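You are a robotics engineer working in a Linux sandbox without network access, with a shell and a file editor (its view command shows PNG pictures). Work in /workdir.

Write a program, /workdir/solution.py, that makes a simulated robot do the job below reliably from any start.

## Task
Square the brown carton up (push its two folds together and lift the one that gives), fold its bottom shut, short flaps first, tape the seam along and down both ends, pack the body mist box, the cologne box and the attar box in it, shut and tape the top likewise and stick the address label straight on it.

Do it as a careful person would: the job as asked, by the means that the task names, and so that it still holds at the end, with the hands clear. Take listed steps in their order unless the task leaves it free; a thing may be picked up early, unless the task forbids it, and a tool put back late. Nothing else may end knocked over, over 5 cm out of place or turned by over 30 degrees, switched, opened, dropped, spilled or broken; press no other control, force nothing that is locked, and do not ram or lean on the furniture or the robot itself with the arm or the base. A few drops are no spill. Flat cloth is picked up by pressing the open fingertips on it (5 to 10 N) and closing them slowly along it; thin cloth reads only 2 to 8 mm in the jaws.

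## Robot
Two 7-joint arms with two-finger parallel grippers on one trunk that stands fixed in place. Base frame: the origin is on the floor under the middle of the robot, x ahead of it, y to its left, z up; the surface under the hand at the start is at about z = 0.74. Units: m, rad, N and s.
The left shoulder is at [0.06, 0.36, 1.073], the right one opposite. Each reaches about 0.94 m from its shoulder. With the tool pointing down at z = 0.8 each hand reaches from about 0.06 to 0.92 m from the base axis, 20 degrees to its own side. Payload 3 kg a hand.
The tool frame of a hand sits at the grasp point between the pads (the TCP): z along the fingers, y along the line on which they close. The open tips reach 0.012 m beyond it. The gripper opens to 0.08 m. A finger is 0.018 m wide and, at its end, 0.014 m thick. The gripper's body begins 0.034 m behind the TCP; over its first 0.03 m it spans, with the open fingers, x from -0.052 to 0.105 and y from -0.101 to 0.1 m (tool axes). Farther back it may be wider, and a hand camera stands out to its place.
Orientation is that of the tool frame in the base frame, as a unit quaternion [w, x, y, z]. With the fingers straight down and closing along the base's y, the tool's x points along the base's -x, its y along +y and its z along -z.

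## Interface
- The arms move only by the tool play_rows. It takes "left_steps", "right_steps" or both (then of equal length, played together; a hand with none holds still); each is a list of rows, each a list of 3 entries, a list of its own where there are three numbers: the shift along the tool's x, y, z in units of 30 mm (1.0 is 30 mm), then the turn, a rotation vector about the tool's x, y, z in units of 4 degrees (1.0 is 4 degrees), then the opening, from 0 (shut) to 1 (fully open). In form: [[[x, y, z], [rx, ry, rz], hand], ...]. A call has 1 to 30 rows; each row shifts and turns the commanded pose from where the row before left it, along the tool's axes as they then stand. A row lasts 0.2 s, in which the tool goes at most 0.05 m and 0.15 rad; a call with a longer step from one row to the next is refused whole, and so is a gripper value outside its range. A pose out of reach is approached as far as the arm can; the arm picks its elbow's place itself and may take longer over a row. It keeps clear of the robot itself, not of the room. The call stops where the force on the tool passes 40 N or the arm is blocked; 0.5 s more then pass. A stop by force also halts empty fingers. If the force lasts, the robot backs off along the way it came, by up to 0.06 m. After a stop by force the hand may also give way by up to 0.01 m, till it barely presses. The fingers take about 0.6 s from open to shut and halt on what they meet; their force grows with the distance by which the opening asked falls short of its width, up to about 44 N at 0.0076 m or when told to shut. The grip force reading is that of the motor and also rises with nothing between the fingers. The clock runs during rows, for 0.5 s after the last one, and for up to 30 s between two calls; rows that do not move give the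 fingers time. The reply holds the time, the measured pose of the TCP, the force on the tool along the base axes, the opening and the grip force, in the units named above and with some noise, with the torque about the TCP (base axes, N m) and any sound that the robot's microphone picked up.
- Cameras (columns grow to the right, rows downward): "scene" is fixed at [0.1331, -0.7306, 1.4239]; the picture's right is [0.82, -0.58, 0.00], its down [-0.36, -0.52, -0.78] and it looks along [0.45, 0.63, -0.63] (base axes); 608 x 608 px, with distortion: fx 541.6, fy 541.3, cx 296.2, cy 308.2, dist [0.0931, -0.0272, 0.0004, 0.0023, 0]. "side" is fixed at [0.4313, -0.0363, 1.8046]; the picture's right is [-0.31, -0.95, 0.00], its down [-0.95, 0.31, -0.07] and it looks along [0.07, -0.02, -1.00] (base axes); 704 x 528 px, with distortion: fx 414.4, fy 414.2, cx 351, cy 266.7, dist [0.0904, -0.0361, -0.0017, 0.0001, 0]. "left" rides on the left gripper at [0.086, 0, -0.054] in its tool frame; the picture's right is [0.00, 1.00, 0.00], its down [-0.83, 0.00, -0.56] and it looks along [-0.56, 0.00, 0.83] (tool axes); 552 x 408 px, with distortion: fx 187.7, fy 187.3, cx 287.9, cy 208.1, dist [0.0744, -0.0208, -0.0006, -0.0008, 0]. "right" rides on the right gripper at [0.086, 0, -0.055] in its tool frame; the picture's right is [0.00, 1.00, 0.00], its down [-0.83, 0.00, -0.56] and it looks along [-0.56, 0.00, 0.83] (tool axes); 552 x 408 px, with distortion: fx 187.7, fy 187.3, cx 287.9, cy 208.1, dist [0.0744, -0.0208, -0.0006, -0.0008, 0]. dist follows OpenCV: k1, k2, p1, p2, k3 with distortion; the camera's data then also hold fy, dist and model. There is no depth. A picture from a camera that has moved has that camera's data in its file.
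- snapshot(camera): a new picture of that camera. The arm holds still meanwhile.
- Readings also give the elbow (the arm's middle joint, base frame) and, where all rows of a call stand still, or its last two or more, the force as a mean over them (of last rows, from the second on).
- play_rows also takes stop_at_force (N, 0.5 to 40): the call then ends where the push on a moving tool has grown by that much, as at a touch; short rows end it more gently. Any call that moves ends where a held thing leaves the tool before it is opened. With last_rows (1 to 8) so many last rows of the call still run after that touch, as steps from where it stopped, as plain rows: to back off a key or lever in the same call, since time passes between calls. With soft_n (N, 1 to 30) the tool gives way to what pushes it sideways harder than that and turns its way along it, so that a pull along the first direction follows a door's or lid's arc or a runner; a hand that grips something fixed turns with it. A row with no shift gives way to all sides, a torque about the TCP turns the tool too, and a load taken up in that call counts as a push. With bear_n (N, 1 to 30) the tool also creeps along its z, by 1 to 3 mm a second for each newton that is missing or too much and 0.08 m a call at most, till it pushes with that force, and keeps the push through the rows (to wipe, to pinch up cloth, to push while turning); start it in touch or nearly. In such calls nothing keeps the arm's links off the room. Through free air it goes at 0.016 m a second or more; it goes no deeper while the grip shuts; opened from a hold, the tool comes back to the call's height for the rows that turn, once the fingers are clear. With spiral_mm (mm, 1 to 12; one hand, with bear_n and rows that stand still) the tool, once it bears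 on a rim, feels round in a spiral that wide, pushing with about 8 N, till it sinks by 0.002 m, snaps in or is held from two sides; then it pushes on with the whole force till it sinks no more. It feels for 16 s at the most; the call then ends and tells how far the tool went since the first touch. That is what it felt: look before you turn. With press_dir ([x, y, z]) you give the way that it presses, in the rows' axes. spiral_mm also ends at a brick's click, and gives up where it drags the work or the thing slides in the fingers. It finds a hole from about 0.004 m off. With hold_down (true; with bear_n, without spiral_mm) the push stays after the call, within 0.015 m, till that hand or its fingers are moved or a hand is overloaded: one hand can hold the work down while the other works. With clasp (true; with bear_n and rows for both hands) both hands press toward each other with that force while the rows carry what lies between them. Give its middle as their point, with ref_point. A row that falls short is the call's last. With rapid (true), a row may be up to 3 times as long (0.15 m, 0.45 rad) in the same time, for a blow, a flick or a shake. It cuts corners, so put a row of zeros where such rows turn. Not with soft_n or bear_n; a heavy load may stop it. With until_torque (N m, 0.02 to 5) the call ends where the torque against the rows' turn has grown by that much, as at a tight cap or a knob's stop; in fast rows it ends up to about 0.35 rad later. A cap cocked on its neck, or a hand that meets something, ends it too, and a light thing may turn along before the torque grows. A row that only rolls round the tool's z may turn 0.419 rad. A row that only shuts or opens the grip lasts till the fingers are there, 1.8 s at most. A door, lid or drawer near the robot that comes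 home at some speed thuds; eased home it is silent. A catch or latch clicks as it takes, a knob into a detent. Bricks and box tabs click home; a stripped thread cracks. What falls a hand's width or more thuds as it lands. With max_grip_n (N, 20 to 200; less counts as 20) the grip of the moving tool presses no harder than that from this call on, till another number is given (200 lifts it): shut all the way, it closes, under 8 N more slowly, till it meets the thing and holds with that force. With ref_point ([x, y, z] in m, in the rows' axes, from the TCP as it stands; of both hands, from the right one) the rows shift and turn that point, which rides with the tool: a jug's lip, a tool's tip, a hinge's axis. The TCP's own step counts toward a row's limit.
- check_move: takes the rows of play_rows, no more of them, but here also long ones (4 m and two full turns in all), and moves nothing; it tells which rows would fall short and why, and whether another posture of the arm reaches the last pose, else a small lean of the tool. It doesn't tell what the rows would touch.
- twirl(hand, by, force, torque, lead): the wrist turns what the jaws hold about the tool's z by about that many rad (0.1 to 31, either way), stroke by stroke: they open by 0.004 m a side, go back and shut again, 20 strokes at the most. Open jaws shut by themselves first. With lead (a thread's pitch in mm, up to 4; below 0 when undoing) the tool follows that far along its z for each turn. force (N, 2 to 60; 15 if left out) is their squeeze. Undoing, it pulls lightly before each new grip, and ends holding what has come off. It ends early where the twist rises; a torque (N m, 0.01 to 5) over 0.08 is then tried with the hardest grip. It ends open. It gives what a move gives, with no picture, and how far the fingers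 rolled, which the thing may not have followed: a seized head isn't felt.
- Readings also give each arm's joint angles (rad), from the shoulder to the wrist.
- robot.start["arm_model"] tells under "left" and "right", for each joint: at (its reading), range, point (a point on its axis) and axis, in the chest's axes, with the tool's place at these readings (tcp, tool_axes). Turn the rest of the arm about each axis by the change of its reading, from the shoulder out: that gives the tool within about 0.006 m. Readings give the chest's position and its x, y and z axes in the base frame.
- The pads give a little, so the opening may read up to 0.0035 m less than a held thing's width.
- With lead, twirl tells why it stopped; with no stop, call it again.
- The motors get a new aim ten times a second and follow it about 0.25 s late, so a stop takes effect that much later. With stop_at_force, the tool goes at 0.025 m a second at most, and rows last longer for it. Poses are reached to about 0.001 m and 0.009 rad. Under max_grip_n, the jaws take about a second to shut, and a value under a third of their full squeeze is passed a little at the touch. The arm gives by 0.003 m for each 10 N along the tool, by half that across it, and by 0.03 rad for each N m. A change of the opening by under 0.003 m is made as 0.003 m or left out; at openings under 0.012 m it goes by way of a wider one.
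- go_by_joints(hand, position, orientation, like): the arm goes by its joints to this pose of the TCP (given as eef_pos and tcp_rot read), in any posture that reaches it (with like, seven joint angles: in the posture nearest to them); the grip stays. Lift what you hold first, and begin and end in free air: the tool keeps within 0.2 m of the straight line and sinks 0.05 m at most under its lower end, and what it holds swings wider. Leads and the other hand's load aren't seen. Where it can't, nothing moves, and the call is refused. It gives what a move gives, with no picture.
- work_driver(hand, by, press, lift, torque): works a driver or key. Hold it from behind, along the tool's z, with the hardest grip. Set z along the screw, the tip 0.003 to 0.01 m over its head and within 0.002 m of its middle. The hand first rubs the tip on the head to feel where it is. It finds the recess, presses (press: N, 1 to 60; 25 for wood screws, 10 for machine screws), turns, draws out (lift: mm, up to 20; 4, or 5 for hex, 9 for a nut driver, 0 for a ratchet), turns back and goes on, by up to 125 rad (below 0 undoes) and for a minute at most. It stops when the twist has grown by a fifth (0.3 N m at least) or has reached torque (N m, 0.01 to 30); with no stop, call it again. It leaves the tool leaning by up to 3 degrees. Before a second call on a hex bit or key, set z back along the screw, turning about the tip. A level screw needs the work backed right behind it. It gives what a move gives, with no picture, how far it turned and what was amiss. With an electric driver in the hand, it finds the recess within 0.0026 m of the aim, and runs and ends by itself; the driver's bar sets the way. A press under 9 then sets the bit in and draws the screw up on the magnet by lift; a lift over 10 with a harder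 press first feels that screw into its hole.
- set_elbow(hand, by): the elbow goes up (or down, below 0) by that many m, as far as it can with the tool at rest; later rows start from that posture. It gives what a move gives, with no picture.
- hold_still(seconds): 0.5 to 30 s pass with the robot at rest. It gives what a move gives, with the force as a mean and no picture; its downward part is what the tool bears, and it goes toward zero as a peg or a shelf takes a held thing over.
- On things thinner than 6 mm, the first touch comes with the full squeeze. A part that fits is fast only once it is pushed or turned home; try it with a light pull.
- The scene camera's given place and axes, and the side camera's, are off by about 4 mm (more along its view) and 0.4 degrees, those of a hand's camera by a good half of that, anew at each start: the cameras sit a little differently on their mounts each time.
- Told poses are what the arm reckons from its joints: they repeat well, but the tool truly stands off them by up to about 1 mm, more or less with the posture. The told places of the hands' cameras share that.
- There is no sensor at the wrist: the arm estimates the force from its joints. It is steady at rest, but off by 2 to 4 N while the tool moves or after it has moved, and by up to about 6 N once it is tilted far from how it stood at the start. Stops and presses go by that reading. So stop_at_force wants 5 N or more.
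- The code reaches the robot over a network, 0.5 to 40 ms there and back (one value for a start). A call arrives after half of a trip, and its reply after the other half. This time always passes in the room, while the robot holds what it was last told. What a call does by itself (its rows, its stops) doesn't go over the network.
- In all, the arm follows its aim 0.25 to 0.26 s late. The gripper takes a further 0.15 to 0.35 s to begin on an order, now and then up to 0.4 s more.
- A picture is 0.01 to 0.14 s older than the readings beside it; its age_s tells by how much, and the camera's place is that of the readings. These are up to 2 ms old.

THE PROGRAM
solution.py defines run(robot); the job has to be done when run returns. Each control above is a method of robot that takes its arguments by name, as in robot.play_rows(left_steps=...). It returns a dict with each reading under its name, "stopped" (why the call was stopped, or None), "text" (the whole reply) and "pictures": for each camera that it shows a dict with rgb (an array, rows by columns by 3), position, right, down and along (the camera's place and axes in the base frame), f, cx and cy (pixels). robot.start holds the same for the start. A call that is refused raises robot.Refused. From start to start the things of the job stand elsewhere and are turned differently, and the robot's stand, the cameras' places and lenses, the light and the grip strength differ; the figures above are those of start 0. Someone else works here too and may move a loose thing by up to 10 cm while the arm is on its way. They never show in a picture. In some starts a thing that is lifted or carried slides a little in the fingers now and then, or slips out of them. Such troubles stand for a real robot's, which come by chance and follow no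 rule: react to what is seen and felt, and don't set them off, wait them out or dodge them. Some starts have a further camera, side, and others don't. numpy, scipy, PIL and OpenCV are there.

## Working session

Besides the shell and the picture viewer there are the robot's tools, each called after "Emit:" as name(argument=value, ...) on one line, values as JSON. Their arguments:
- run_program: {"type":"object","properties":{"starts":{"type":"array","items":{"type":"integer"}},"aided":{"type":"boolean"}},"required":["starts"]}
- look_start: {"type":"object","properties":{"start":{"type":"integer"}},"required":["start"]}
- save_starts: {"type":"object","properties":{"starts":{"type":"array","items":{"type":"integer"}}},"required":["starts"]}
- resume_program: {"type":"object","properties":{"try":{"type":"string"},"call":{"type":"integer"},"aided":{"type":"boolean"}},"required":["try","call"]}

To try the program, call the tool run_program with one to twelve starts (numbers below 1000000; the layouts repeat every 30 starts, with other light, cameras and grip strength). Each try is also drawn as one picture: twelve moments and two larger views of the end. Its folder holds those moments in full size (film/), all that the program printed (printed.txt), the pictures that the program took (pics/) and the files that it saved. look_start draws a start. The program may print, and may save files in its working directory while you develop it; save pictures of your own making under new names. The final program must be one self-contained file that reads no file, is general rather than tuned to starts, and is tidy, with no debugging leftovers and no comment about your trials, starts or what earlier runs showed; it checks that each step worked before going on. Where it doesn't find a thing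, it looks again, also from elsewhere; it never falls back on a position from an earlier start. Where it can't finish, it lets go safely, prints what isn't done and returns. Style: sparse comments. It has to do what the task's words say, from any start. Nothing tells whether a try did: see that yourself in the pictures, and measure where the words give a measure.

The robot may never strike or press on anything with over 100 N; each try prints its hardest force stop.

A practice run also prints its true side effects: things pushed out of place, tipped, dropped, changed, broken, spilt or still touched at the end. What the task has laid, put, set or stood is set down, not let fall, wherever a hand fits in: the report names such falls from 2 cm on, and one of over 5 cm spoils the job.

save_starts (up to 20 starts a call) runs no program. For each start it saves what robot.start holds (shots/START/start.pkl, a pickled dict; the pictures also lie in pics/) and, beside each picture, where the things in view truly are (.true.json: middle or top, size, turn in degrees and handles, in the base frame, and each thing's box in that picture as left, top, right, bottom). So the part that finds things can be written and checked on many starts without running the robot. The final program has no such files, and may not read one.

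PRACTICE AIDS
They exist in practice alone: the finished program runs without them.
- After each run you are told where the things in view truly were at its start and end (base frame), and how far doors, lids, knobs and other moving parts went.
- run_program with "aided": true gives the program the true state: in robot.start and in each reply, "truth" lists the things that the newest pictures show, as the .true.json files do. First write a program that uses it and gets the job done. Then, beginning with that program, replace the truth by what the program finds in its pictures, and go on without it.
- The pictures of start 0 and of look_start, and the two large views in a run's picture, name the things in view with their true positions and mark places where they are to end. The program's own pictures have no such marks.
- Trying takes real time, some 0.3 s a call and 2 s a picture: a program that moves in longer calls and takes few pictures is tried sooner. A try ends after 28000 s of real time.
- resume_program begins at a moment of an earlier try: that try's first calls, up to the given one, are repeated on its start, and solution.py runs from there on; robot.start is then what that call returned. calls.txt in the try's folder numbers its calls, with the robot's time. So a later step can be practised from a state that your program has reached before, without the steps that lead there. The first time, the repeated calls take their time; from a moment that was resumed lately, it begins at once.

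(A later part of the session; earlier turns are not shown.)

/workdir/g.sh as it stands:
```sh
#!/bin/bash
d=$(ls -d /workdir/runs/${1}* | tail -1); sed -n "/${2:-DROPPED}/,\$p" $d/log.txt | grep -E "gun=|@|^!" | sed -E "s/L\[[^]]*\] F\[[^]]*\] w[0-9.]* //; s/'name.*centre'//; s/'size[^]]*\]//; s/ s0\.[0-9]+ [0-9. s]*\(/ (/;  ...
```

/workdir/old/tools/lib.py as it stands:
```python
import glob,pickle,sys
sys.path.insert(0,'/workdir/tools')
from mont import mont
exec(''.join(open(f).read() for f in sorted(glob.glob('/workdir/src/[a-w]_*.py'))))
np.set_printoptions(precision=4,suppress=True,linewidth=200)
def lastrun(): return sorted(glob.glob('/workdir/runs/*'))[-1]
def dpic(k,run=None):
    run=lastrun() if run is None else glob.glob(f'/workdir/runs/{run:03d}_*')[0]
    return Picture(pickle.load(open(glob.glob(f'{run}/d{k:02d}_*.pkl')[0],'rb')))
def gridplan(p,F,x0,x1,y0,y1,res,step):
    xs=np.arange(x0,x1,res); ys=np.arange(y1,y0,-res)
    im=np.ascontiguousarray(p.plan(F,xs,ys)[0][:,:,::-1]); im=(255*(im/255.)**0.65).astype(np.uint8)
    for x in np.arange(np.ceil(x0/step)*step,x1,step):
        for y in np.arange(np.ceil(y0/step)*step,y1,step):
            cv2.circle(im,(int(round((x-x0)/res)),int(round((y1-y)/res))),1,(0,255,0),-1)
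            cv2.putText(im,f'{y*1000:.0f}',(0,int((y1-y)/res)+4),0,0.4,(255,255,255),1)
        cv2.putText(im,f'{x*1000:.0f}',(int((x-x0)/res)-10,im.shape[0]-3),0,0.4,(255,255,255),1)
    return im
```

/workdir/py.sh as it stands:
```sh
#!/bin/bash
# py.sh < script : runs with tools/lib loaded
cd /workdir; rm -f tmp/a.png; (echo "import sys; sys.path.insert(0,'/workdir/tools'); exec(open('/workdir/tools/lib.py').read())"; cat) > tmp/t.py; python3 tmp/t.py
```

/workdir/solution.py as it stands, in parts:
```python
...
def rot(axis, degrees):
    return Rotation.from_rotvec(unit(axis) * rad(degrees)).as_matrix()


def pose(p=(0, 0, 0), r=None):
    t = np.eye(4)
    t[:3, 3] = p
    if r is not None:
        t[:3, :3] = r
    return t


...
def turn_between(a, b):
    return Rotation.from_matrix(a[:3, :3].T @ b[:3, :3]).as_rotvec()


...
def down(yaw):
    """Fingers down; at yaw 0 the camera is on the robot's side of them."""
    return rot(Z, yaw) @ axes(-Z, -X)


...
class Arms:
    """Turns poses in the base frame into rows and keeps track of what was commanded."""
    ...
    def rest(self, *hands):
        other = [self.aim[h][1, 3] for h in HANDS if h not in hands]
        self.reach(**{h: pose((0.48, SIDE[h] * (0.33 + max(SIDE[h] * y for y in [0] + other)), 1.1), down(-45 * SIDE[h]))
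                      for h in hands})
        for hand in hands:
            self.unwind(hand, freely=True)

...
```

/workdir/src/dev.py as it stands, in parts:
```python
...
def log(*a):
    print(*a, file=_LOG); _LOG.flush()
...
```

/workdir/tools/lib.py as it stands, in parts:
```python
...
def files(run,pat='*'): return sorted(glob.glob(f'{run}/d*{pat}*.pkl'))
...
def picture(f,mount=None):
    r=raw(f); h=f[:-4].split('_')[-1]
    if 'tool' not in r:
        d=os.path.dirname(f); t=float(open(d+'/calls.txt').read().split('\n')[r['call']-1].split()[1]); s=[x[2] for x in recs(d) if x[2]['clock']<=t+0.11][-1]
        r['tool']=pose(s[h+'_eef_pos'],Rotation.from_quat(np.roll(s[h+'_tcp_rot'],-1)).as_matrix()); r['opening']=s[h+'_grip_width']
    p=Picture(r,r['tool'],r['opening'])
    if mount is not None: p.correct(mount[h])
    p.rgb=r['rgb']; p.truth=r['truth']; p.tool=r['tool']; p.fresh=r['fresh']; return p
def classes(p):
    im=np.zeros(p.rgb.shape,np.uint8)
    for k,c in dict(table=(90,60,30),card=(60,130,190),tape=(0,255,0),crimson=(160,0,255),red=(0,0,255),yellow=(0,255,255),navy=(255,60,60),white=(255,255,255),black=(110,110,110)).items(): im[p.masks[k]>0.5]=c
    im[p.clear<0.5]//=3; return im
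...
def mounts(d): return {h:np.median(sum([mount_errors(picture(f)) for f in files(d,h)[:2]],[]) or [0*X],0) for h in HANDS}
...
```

View /workdir/tmp/a.png

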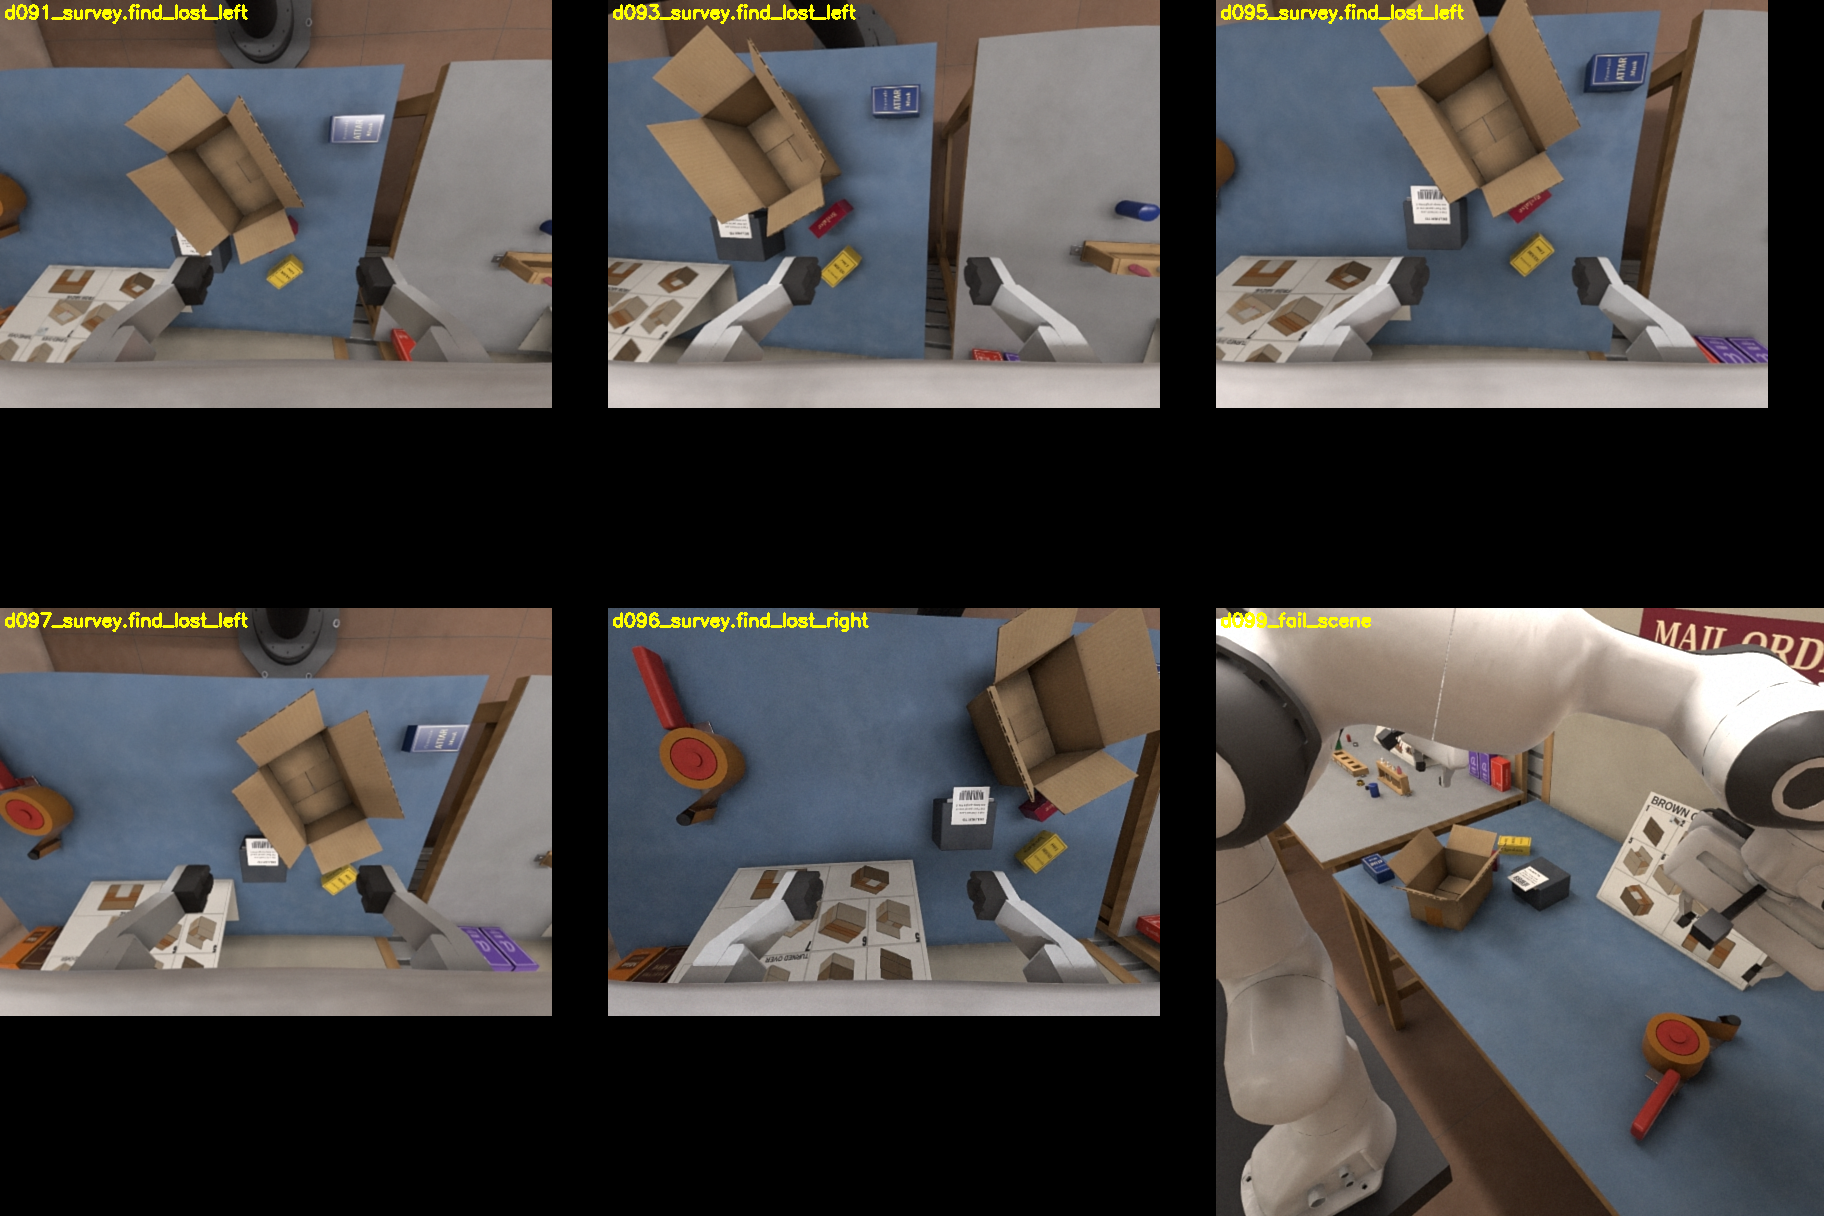

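```bash
cd /workdir && grep -n -E "^!|@see|fetch" runs/064_start71/log.txt | sed -n '/left the tool/,$p' | cut -c1-260 | head -40; cat src/b_kin.py
```

```text
55:!#41 carry.put t=70.5 L[0.6429,0.2556,0.9099] F[1,0,1] w0.0331 heard: thud stopped in row 7 (left hand): the held thing left the tool; the commanded pose is now the measured one | cologn=[615,208,758]y49t0
56:!FAILED stopped in row 7 (left hand): the held thing left the tool; the comman park put carry reach travel
70:@see cologne box s0.50 0.90 0.89 0.37 0.32 (0.615,0.206,-41) err 0,-2,-0.3
75:@see cologne box s0.70 1.00 0.27 1.00 0.42 (0.614,0.208,-41) err -1,-0,0.1
95:@see attar box s0.76 0.74 0.35 0.13 0.30 (0.379,0.223,18) err 0,-1,-0.1
115:@see flat carton s0.91 0.84 (0.414,-0.191,-95) err -1,-1,0.0
204:@see tape gun s0.91 0.93 (0.504,-0.506,10) err 0,-0,-0.5
249:!#217 carry.put t=389.5 R[0.4635,-0.3963,1.0953] F[-1,-3,0] w0.0 heard: thud stopped in row 11 (right hand): the held thing left the tool; the commanded pose is now the measured one | gun=[363,-243,788]y-14t33
250:!FAILED stopped in row 11 (right hand): the held thing left the tool; the comm shut tape put carry reach travel
274:@see tape gun s0.49 0.59 s0.45 0.56 s0.33 0.69 s0.25 0.58 s0.35 0.43 s0.38 0.18 NOT SEEN
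275:!FAILED not found: tape gun park find_lost survey
293:@see tape gun s0.49 0.62 s0.45 0.57 s0.32 0.79 s0.27 0.46 s0.35 0.54 s0.38 0.21 NOT SEEN
294:!FAILED not found: tape gun park find_lost survey
313:@see tape gun s0.49 0.61 s0.44 0.56 s0.31 0.78 s0.28 0.59 s0.37 0.52 s0.38 0.20 NOT SEEN
314:!FAILED not found: tape gun park find_lost survey
332:@see tape gun s0.50 0.64 s0.45 0.58 s0.33 0.79 s0.27 0.48 s0.37 0.54 s0.38 0.20 (0.351,-0.284,-5) err 16,-3,-1.4
334:#293 fetch_gun.find_lost t=524.2 R[0.3093,-0.2971,1.0483] F[2,-3,1] w0.0798 
335:#294 fetch_gun.find_lost/J t=525.5 R[0.3088,-0.2989,1.0504] F[0,-4,-1] w0.0798 
336:!#295 fetch_gun.find_lost t=527.6 R[0.3087,-0.2991,0.8997] F[0,-3,1] w0.0798 right hand out of reach, approached as far as the arm can: row 6 (row 6: the arm would meet the robot's body; short by 0.016 m and 0.0 rad) 
337:!FAILED a pose was out of reach park find_lost fetch_gun reach
359:@see tape gun s0.49 0.61 s0.45 0.57 s0.34 0.77 s0.28 0.51 s0.36 0.56 s0.37 0.19 NOT SEEN
360:!FAILED not found: tape gun park find_lost survey
379:@see tape gun s0.49 0.60 s0.45 0.55 s0.34 0.76 s0.27 0.50 s0.36 0.47 s0.38 0.21 NOT SEEN
380:!FAILED not found: tape gun park find_lost survey
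386:!FAILED not found: tape gun shut settle make_room park find_lost survey
388:!STOP 3 KeyError(Failed('not found: tape gun'))


# ---------------------------------------------------------------- reach and clearance

EASY = vec(0.2, 0.0, 0.2, 2.2, 0.0, 1.2, -0.8)
EASE = vec(0.5, 0.5, 0.5, 0.25, 0.15, 0.25, 0)
GIRTH = 0.118


class Chain:
    """One arm's joints, from the model that the robot tells. Works on many poses at once."""

    def __init__(self, model, chest):
        self.at = np.array(model["at"])
        self.low, self.high = np.array(model["range"]).T
        self.points = np.array(model["point"]) + chest
        self.axes = np.array([unit(a) for a in model["axis"]])
        self.tool = pose(np.add(model["tcp"], chest), Rotation.from_matrix(np.array(model["tool_axes"]).T).as_matrix())

    def forward(self, joints):
        """The tool's places and axes, and each joint's point and axis."""
        r, p = np.tile(np.eye(3), (len(joints), 1, 1)), np.zeros((len(joints), 3))
        points, directions = [], []
        for point, axis, angles in zip(self.points, self.axes, (joints - self.at).T):
            points.append(r @ point + p)
            directions.append(r @ axis)
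            r = r @ Rotation.from_rotvec(np.outer(angles, axis)).as_matrix()
            p = points[-1] - r @ point
        return r @ self.tool[:3, 3] + p, r @ self.tool[:3, :3], np.stack(points, 1), np.stack(directions, 1)

    def postures(self, goals, near=None):
        """Joint angles for the poses, comfortable or near to given ones, and their margins (below 0: out of reach)."""
        goals = np.reshape(goals, (-1, 4, 4))
        q = np.tile(EASY, (len(goals), 1)) if near is None else np.array(near)
        for k in range(24):
            p, r, points, directions = self.forward(q)
            error = np.hstack([goals[:, :3, 3] - p, np.cross(r[:, :, 2], goals[:, :3, 2])])
            columns = np.concatenate([np.cross(directions, p[:, None] - points), directions], 2)
            free = (EASY - q) * EASE * (k < 18 and near is None)
            wanted = error - np.einsum("nji,nj->ni", columns, free)
            weights = np.linalg.solve(columns.transpose(0, 2, 1) @ columns + 1e-3 * np.eye(6), wanted[..., None])
            step = (columns @ weights)[..., 0] + free
            q += step / np.maximum(1, np.abs(step).max(1, keepdims=True) / 0.4)
            q[:, :6] = np.clip(q, self.low, self.high)[:, :6]
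        p, r, _, directions = self.forward(q)
        sine = (np.cross(r[:, :, 0], goals[:, :3, 0]) * directions[:, 6]).sum(1)
        twist = np.arctan2(sine, (r[:, :, 0] * goals[:, :3, 0]).sum(1))
        q[:, 6] = EASY[6] + wrap(q[:, 6] + twist - EASY[6], 2 * math.pi)
        bent = np.minimum(q[:, 3] - 0.8, q[:, 5] + 0.15)
        margin = np.minimum((np.minimum(q - self.low, self.high - q) * (1, 1, 1, 1.3, 1, 1, 1)).min(1), bent)
        return q, margin - 10 * np.linalg.norm(error, axis=1)

    def within_reach(self, poses):
        """The poses, moved toward or away from the shoulder where the elbow could not stretch or bend enough for them."""
        poses = np.array(poses)
        for _ in range(12):
            elbows = self.postures(poses)[0][:, 3]
            steps = 0.01 * (elbows > self.high[3] - 0.01) - 0.015 * (elbows < 0.8)
            if not steps.any():
                break
            for t, step in zip(poses, steps):
                t[:2, 3] += step * unit((apply(t, -0.21 * Z) - self.points[1])[:2])
        return poses

    def links(self, joints):
        """Points inside the hand (the first four), the wrist, the forearm and the elbow, which are all about GIRTH thick."""
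        p, r, points, directions = self.forward(joints)
        wrist, along = points[:, 5], directions[:, 4]
        forearm = along * ((points[:, 3] - wrist) * along).sum(1, keepdims=True)
        hand = [p + r @ (0, y, z) for y, z in ((-0.04, -0.1), (0.04, -0.1), (0, -0.17), (0, -0.235))]
        arm = [wrist + forearm * part + directions[:, 5] * aside
               for part, aside in ((0, 0), (0, 0.07), (0.2, 0.06), (0.4, 0.035), (0.6, 0), (0.8, 0))]
        return np.stack(hand + arm + [points[:, 3] + directions[:, 3] * aside for aside in (-0.055, 0, 0.055)], 1)


def grid(*ticks):
    return np.array(list(itertools.product(*ticks)), float)


def balls(points, radius):
    return np.column_stack([points, np.full(len(points), radius)])


def moved(frames, shape):
    return np.vstack([np.column_stack([apply(t, shape[:, :3]), shape[:, 3]]) for t in np.reshape(frames, (-1, 4, 4))])


def hand_shape(opening):
    finger = opening / 2 + 0.007
    return np.vstack([
        balls(grid([0], [-finger, finger], [0.004, -0.012, -0.028]), 0.01),
        balls(grid([-0.011, 0.011], np.linspace(-0.091, 0.091, 11), [-0.044]), 0.01),
        balls(grid([0], np.linspace(-0.075, 0.075, 5), [-0.075]), 0.028),
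        balls([(-0.034, 0, -0.064), (0.097, 0, -0.067)], 0.024),
        balls(grid([0], [0], [-0.14, -0.21]), 0.065)])


def clearance(shape, blocks):
    """The least distance between balls and blocks, each given as its middle's pose and its half size."""
    least = 1.0
    for frame, half in blocks:
        q = np.abs(apply(inv(frame), shape[:, :3])) - half
        least = min(least, (np.linalg.norm(np.maximum(q, 0), axis=1) + np.minimum(q.max(1), 0) - shape[:, 3]).min())
    return least
```

```bash
cd /workdir && cat tools/evalg.py; ./py.sh <<'E'
d='/workdir/runs/064_start71'; m=mounts(d)
fs=files(d,'survey.find_lost')
fs=[f for f in fs][-8:]
ims=[]
for f in [fs[1],fs[6],fs[7]]:
    p=picture(f,m); ims.append(np.vstack([p.rgb[:,:,::-1],classes(p)]))
cv2.imwrite('tmp/a.png',np.hstack(ims))
E
```

```text
import sys; sys.path.insert(0,'/workdir/tools'); exec(open('/workdir/tools/lib.py').read())
_s,_f=spot,fit
def spot(*a):
    r=_s(*a); Q.append(round(float(r[1]),2)); return r
def show(d,fs):
    global Q,T; Q=[]; T=[]
    m=mounts(d); ps=[picture(f[:-4]+'.pkl',m) for f in fs]; t=raw(fs[-1][:-4]+'.pkl')['truth']['red tape gun']; t0=time.time()
    P,q=fallen_gun(ps,(XS[:,None]>0.23)&(YS<0.3)&(XS[:,None]<0.95))
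    print(d[5:8],len(fs),max(Q),f'q{q:.2f}',((apply(P,Z*.029)-t['centre'])*1000).round(),round(wrap(yaw_of(P)-t['yaw'])),round(deg(math.acos(P[2,2]))),t['tilt'],P[2,:2].round(2),f'{time.time()-t0:.0f}s',flush=True)
G=lambda d,p:sorted(glob.glob(f'runs/{d}/d*{p}*.png'))
for d in '052_start5','054_start5': show('runs/'+d,G(d,'find_lost')[-8:][:4])
d="056_start5"; fs=G(d,'survey.find_lost'); show('runs/'+d,fs[:4]); show('runs/'+d,fs[4:8]); show('runs/'+d,G(d,'survey.fetch')[-2:])
for d,p,a,b in [('058_start27','survey.find_lost',0,8),('058_start27','survey.find_lost',8,16),('059_start27','survey.find_lost',0,8),*[('060_start27','survey.find_lost',k,k+8) for k in (0,8,16,24)],('061_start27','survey_',0,4),('061_start27','survey.find_lost',0,8),('060_start27','survey.fetch',0,4)]: show('runs/'+d,G(d,p)[a:b])
```

View /workdir/tmp/a.png

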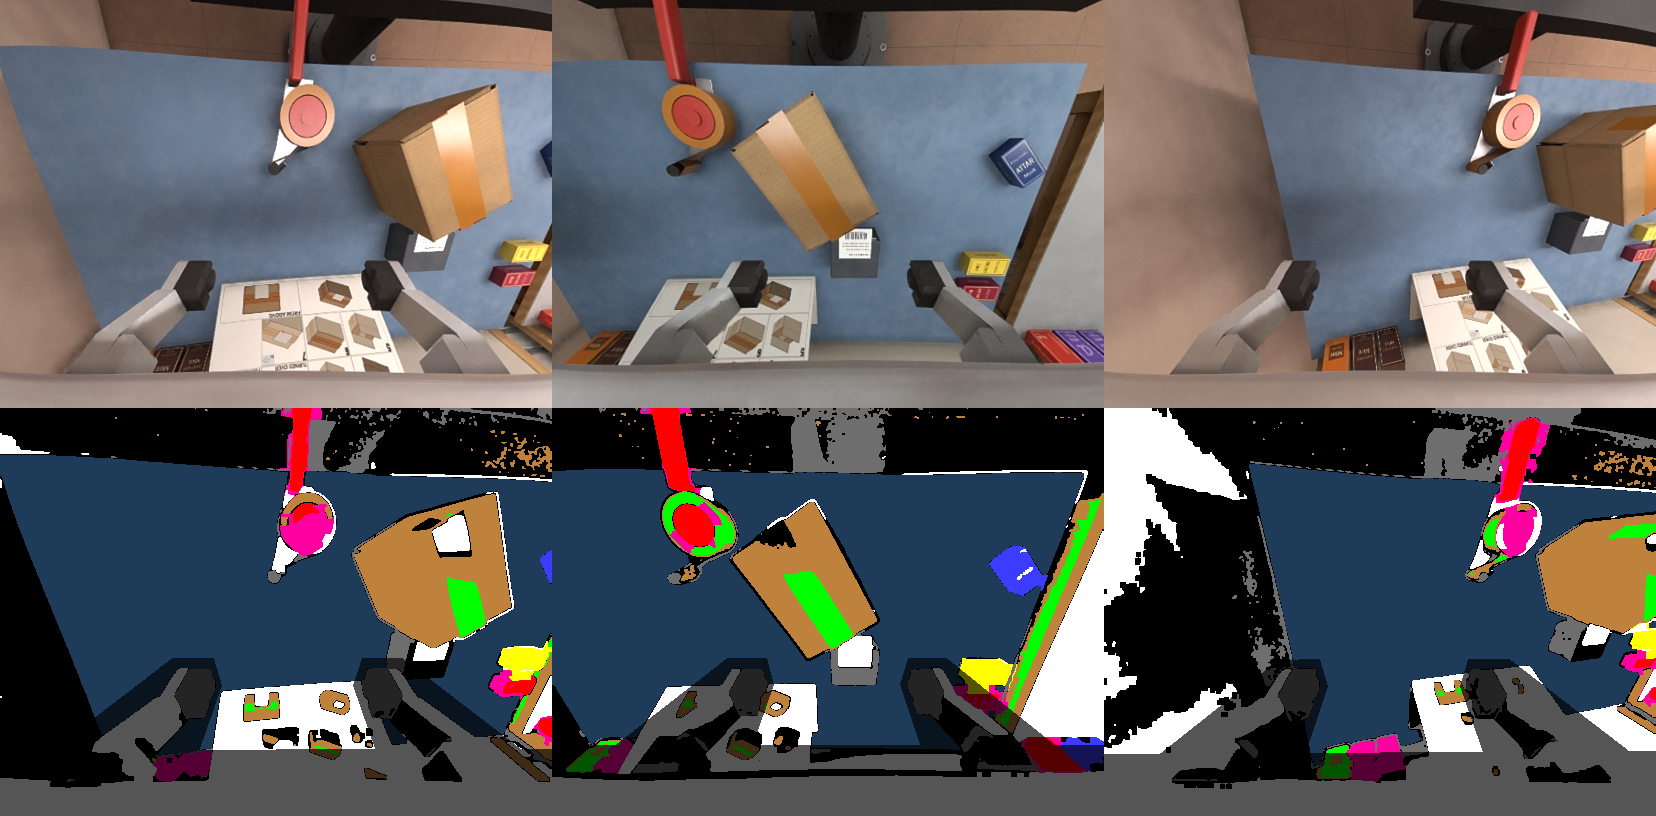

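```bash
cd /workdir && cat src/[a-w]_*.py > solution.py && cat >> solution.py <<'E'

def run(robot):
    arms = Arms(robot); arms.rest(R); f=open('log.txt','w')
    for yaw,pitch in (0,0),(90,0),(180,0),(180,30):
      for y in (-0.5,-0.36,-0.3,-0.15):
        out=[]
        for z in (0.77,0.85,0.95):
            way=[pose((0.45,y,z),rot(Y,pitch*k/4)@down(45+(yaw-45)*k/4)) for k in range(1,5)]
            xs=np.arange(0.38,0.12,-0.01)
            way+=[pose((x,y,z),way[-1][:3,:3]) for x in xs]
            at=arms.aim[R]; rows=[]
            for t in way:
                rows.append([(at[:3,:3].T@(t[:3,3]-at[:3,3])/0.03).tolist(),(np.degrees(turn_between(at,t))/4).tolist(),1.0]); at=t
            try: r=robot.check_move(right_steps=rows)['text']
            except robot.Refused as e: r=str(e)
            print(yaw,pitch,y,z,r.replace('\n',' | '),file=f)
    f.close()
E
```

```text
(no output)
```

Emit:
run_program(starts=[71], aided=true)

```text
start 71: the program ran to its end; ended at 4 s after 50 calls; force stops 0; side effects: none; picture: runs/065_start71/film.png
truly, at the start (base frame, m): brown carton middle [0.421, -0.121, 0.742], turned -95.0 degrees; body mist box middle [0.349, 0.096, 0.758], turned 69.0 degrees; brown carton inside top [0.377, -0.117, 0.813], turned -95.0 degrees; cologne box middle [0.524, 0.059, 0.758], turned 87.0 degrees; attar box middle [0.379, 0.224, 0.758], turned 108.0 degrees; address label middle [0.638, 0.04, 0.815], turned -90.0 degrees; brown carton back top flap middle [0.494, -0.268, 0.751], turned to 0.0 degrees (shut 90.0, open 0.0); brown carton front top flap middle [0.507, -0.129, 0.742], turned to 0.0 degrees (shut 90.0, open 0.0); carton leaflet middle [0.889, -0.28, 0.873], turned -90.0 degrees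; label feeder middle [0.681, 0.04, 0.777], turned -90.0 degrees; brown carton left top flap middle [0.506, -0.099, 0.748], turned to 0.0 degrees (shut 90.0, open 0.0); brown carton back wall middle [0.408, -0.26, 0.751], turned to 178.0 degrees (shut 90.0, open 0.0); red tape gun middle [0.504, -0.506, 0.769], turned 10.0 degrees; brown carton left wall middle [0.424, -0.091, 0.748], turned to 2.0 degrees (shut 90.0, open 0.0); brown carton back bottom flap middle [0.322, -0.252, 0.751], turned to 0.0 degrees (shut 90.0, open 0.0); brown carton front bottom flap middle [0.335, -0.113, 0.742], turned to 0.0 degrees (shut 90.0, open 0.0)
truly, at the end (base frame, m): brown carton middle [0.421, -0.121, 0.742], turned -95.0 degrees; body mist box middle [0.349, 0.096, 0.758], turned 69.0 degrees; brown carton inside top [0.377, -0.117, 0.813], turned -95.0 degrees; cologne box middle [0.524, 0.059, 0.758], turned 87.0 degrees; attar box middle [0.379, 0.224, 0.758], turned 108.0 degrees; address label middle [0.638, 0.04, 0.815], turned -90.0 degrees; label feeder middle [0.681, 0.04, 0.777], turned -90.0 degrees; brown carton back top flap middle [0.494, -0.268, 0.751], turned to 0.0 degrees (shut 90.0, open 0.0); brown carton back wall middle [0.408, -0.26, 0.751], turned to 178.0 degrees (shut 90.0, open 0.0); red tape gun middle [0.504, -0.506, 0.769], turned 10.0 degrees; brown carton back bottom flap middle [0.322, -0.252, 0.751], turned to 0.0 degrees (shut 90.0, open 0.0); brown carton front top flap middle [0.507, -0.129, 0.742], turned to 0.0 degrees (shut 90.0, open 0.0); brown carton left top flap middle [0.506, -0.099, 0.748], turned to 0.0 degrees (shut 90.0, open 0.0); brown carton left wall middle [0.424, -0.091, 0.748], turned to 2.0 degrees (shut 90.0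, open 0.0); brown carton front bottom flap middle [0.335, -0.113, 0.742], turned to 0.0 degrees (shut 90.0, open 0.0)
truly, parts that move: brown carton back top flap turns from 90 (shut) to 0 (open) degrees: 0 at the start, 0 to 0 on the way, 0 at the end; brown carton front top flap turns from 90 (shut) to 0 (open) degrees: 0 at the start, 0 to 0 on the way, 0 at the end; brown carton left top flap turns from 90 (shut) to 0 (open) degrees: 0 at the start, 0 to 0 on the way, 0 at the end; brown carton back wall turns from 90 (shut) to 0 (open) degrees: 178 at the start, 178 to 178 on the way, 178 at the end; brown carton left wall turns from 90 (shut) to 0 (open) degrees: 2 at the start, 2 to 2 on the way, 2 at the end; brown carton back bottom flap turns from 90 (shut) to 0 (open) degrees: 0 at the start, 0 to 0 on the way, 0 at the end; brown carton front bottom flap turns from 90 (shut) to 0 (open) degrees: 0 at the start, 0 to 0 on the way, 0 at the end; brown carton left bottom flap turns from 90 (shut) to 0 (open) degrees: 0 at the start, 0 to 0 on the way, 0 at the end
```

```bash
cd /workdir && d=$(ls -d runs/* | tail -1); head -3 $d/log.txt | cut -c1-600
```

```text
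0 0 -0.5 0.77 right hand would fall short: row 27, 28, 29, 30 (row 27: the arm would meet the robot's body; short by 0.006 m and 0.0 rad; no clear posture reaches the last pose from here; it does with the tool turned by [0.367, 0.367, 0.0] rad about the base axes)
0 0 -0.5 0.85 right hand would fall short: row 16, 17, 18, 19, 20, 21, 22, 23, 24, 25, 26, 27, 28, 29, 30 (row 16: joint 4 at its end (1 is at the shoulder); short by 0.008 m and 0.0 rad; no clear posture reaches the last pose from here; it does with the tool turned by [0.0, 0.262, 0.0] rad about the base axes)
0 0 -0.5 0.95 right hand would fall short: row 19, 20, 21, 22, 23, 24, 25, 26, 27, 28, 29, 30 (row 19: joint 2, 4 at its end (1 is at the shoulder); short by 0.012 m and 0.0 rad; no clear posture reaches the last pose from here; it does with the tool turned by [0.367, 0.367, 0.0] rad about the base axes)
```

```bash
cd /workdir && python3 - <<'E'
import re
L=open('runs/065_start71/log.txt').read().splitlines()
for k in range(0,len(L),3):
    o=[]
    for l in L[k:k+3]:
        m=re.search(r'\(row (\d+): ([^;(]*)',l); o.append(f"{0.38-0.01*(int(m[1])-5):.2f} {m[2].replace('the arm would meet the robot','').replace(' at its end','')[:14]}" if m else 'ok')
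    print(*L[k].split()[:3],o)
E
```

```text
0 0 -0.5 ["0.16 's body", '0.27 joint 4 ', '0.24 joint 2, 4 ']
0 0 -0.36 ['0.26 joint 4, 6 ', '0.31 joint 4 ', '0.29 joint 2, 4 ']
0 0 -0.3 ['0.25 joint 4, 6 ', '0.31 joint 4 ', '0.28 joint 2, 4 ']
0 0 -0.15 ['ok', '0.20 joint 4 ', '0.16 joint 2, 4 ']
90 0 -0.5 ['ok', '0.27 joint 4 ', '0.24 joint 2, 4 ']
90 0 -0.36 ["0.25 's body", '0.31 joint 4 ', "0.30 's body"]
90 0 -0.3 ["0.25 's body", '0.31 joint 4 ', '0.28 joint 2, 4 ']
90 0 -0.15 ['ok', '0.20 joint 4 ', '0.16 joint 2, 4 ']
180 0 -0.5 ["0.16 's body", "0.29 's body", "0.26 's body"]
180 0 -0.36 ["0.21 's body", "0.33 's body", "0.30 's body"]
180 0 -0.3 ["0.20 's body", '0.31 joint 4, 7 ', "0.29 's body"]
180 0 -0.15 ['ok', '0.20 joint 4 ', '0.16 joint 2, 4 ']
180 30 -0.5 ['0.16 joint 4 ', "0.18 's body", "0.14 's body"]
180 30 -0.36 ['0.22 joint 4 ', "0.22 's body", '0.17 joint 2, 4 ']
180 30 -0.3 ['0.18 joint 4, 7 ', '0.20 joint 4, 7 ', '0.18 joint 4, 7 ']
180 30 -0.15 ['ok', 'ok', 'ok']
```

```bash
cd /workdir && grep -H "^!#.*held thing left" runs/0[4-6]*/log.txt | sed -E 's/runs\/(0..)_start([0-9]+)\/log.txt:!#[0-9]+/\1 \2/; s/ t=[0-9.]+//; s/ F\[[^]]*\]//g; s/: the held.*one//; s/stopped in//; s/\((left|right) hand\)//; s/heard: //' | cut -c1-150
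```

```text
043 22 put.make_room L[0.7902,0.2822,0.89] w0.03 thud  row 23  | attar =[799,286,758]y89t0
043 24 pack L[0.6995,0.3495,0.8816] w0.0414  row 3  | cologn=[700,317,758]y-3t0
043 4 put.make_room L[0.5944,0.1504,0.8903] w0.0446  row 3  | attar =[598,148,758]y-88t0
044 20 carry.put L[0.5587,0.0243,0.8397] w0.0417  row 2  | cologn=[558,24,758]y-88t0
044 22 carry.put L[0.7346,0.2568,0.8394] w0.0109  row 21  | attar =[697,243,758]y124t0
044 24 carry.put L[0.8204,0.313,0.7924] w0.011  row 1  
048 0 touch.tape R[0.4774,-0.399,1.148] w0.0 thud  row 3  | fb=87
048 0 carry.pack L[0.7311,0.3786,0.891] w0.039  row 4  | cologn=[729,357,758]y173t0
048 0 carry.pack L[0.456,0.3677,1.0156] w0.0434 thud  row 8  | attar =[429,342,758]y136t0
048 5 carry.put L[0.5328,0.3067,0.84] w0.0462  row 8  | cologn=[497,278,758]y106t0
052 5 carry.put L[0.3657,0.3261,0.8409] w0.0488  row 2  | body m=[335,327,758]y100t0
052 5 carry.put L[0.3674,0.3311,0.8395] w0.0492  row 2  | body m=[337,331,758]y98t0
052 5 tape.shut R[0.5324,-0.2763,1.0798] w0.0 thud  row 6  
053 5 carry.put L[0.8194,0.4615,0.84] w0.0429  row 11  | body m=[784,452,758]y50t0
053 5 carry.put L[0.3824,0.1682,0.8402] w0.0462  row 2  | cologn=[382,169,758]y66t0
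053 5 carry.put L[0.6059,0.2707,0.8402] w0.0451  row 2  | attar =[605,271,758]y-43t0
053 5 tape.shut R[0.4692,-0.4528,1.025] w0.0 thud  row 9  
054 5 tape.shut R[0.4706,-0.4487,1.0264] w0.0 thud  row 9  
056 5 fetch_gun.find_lost R[0.4677,-0.4531,0.8263] w0.0 thud  row 9  | gun=[508,-494,786]y11t90
063 64 carry.put L[0.7574,0.2193,0.8394] w0.0388  row 24  | attar =[746,214,758]y107t0
063 66 carry.put L[0.6346,0.0802,0.84] w0.0427  row 2  | cologn=[635,80,758]y-141t0
063 71 tape.shut R[0.4675,-0.5288,0.9283] w0.0  row 4  | fb=87 gun=[476,-539,769]y13t0
063 71 fetch_gun.find_lost R[0.4386,-0.5669,0.8389] w0.0  row 5  | gun=[474,-553,769]y14t0
063 73 carry.put L[0.7295,0.4002,0.8399] w0.033  row 9  | cologn=[724,395,758]y180t0
063 73 carry.pack L[0.7571,0.3744,0.9822] w0.0365 thud  row 3  | perfum=[1020,654,795]y-88t0 body m=[811,397,758]y-177t0
064 71 carry.put L[0.6429,0.2556,0.9099] w0.0331 thud  row 7  | cologn=[615,208,758]y49t0
064 71 carry.put R[0.4635,-0.3963,1.0953] w0.0 thud  row 11  | gun=[363,-243,788]y-14t33
064 82 carry.pack L[0.7523,0.281,0.9206] w0.0276  row 5  | attar =[741,305,758]y-89t0
064 89 carry.pack L[0.6218,0.1839,0.99] w0.0129 thud  row 7  | carton=[562,-4,792]y-150t90 body m=[688,150,766]y126t90
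```

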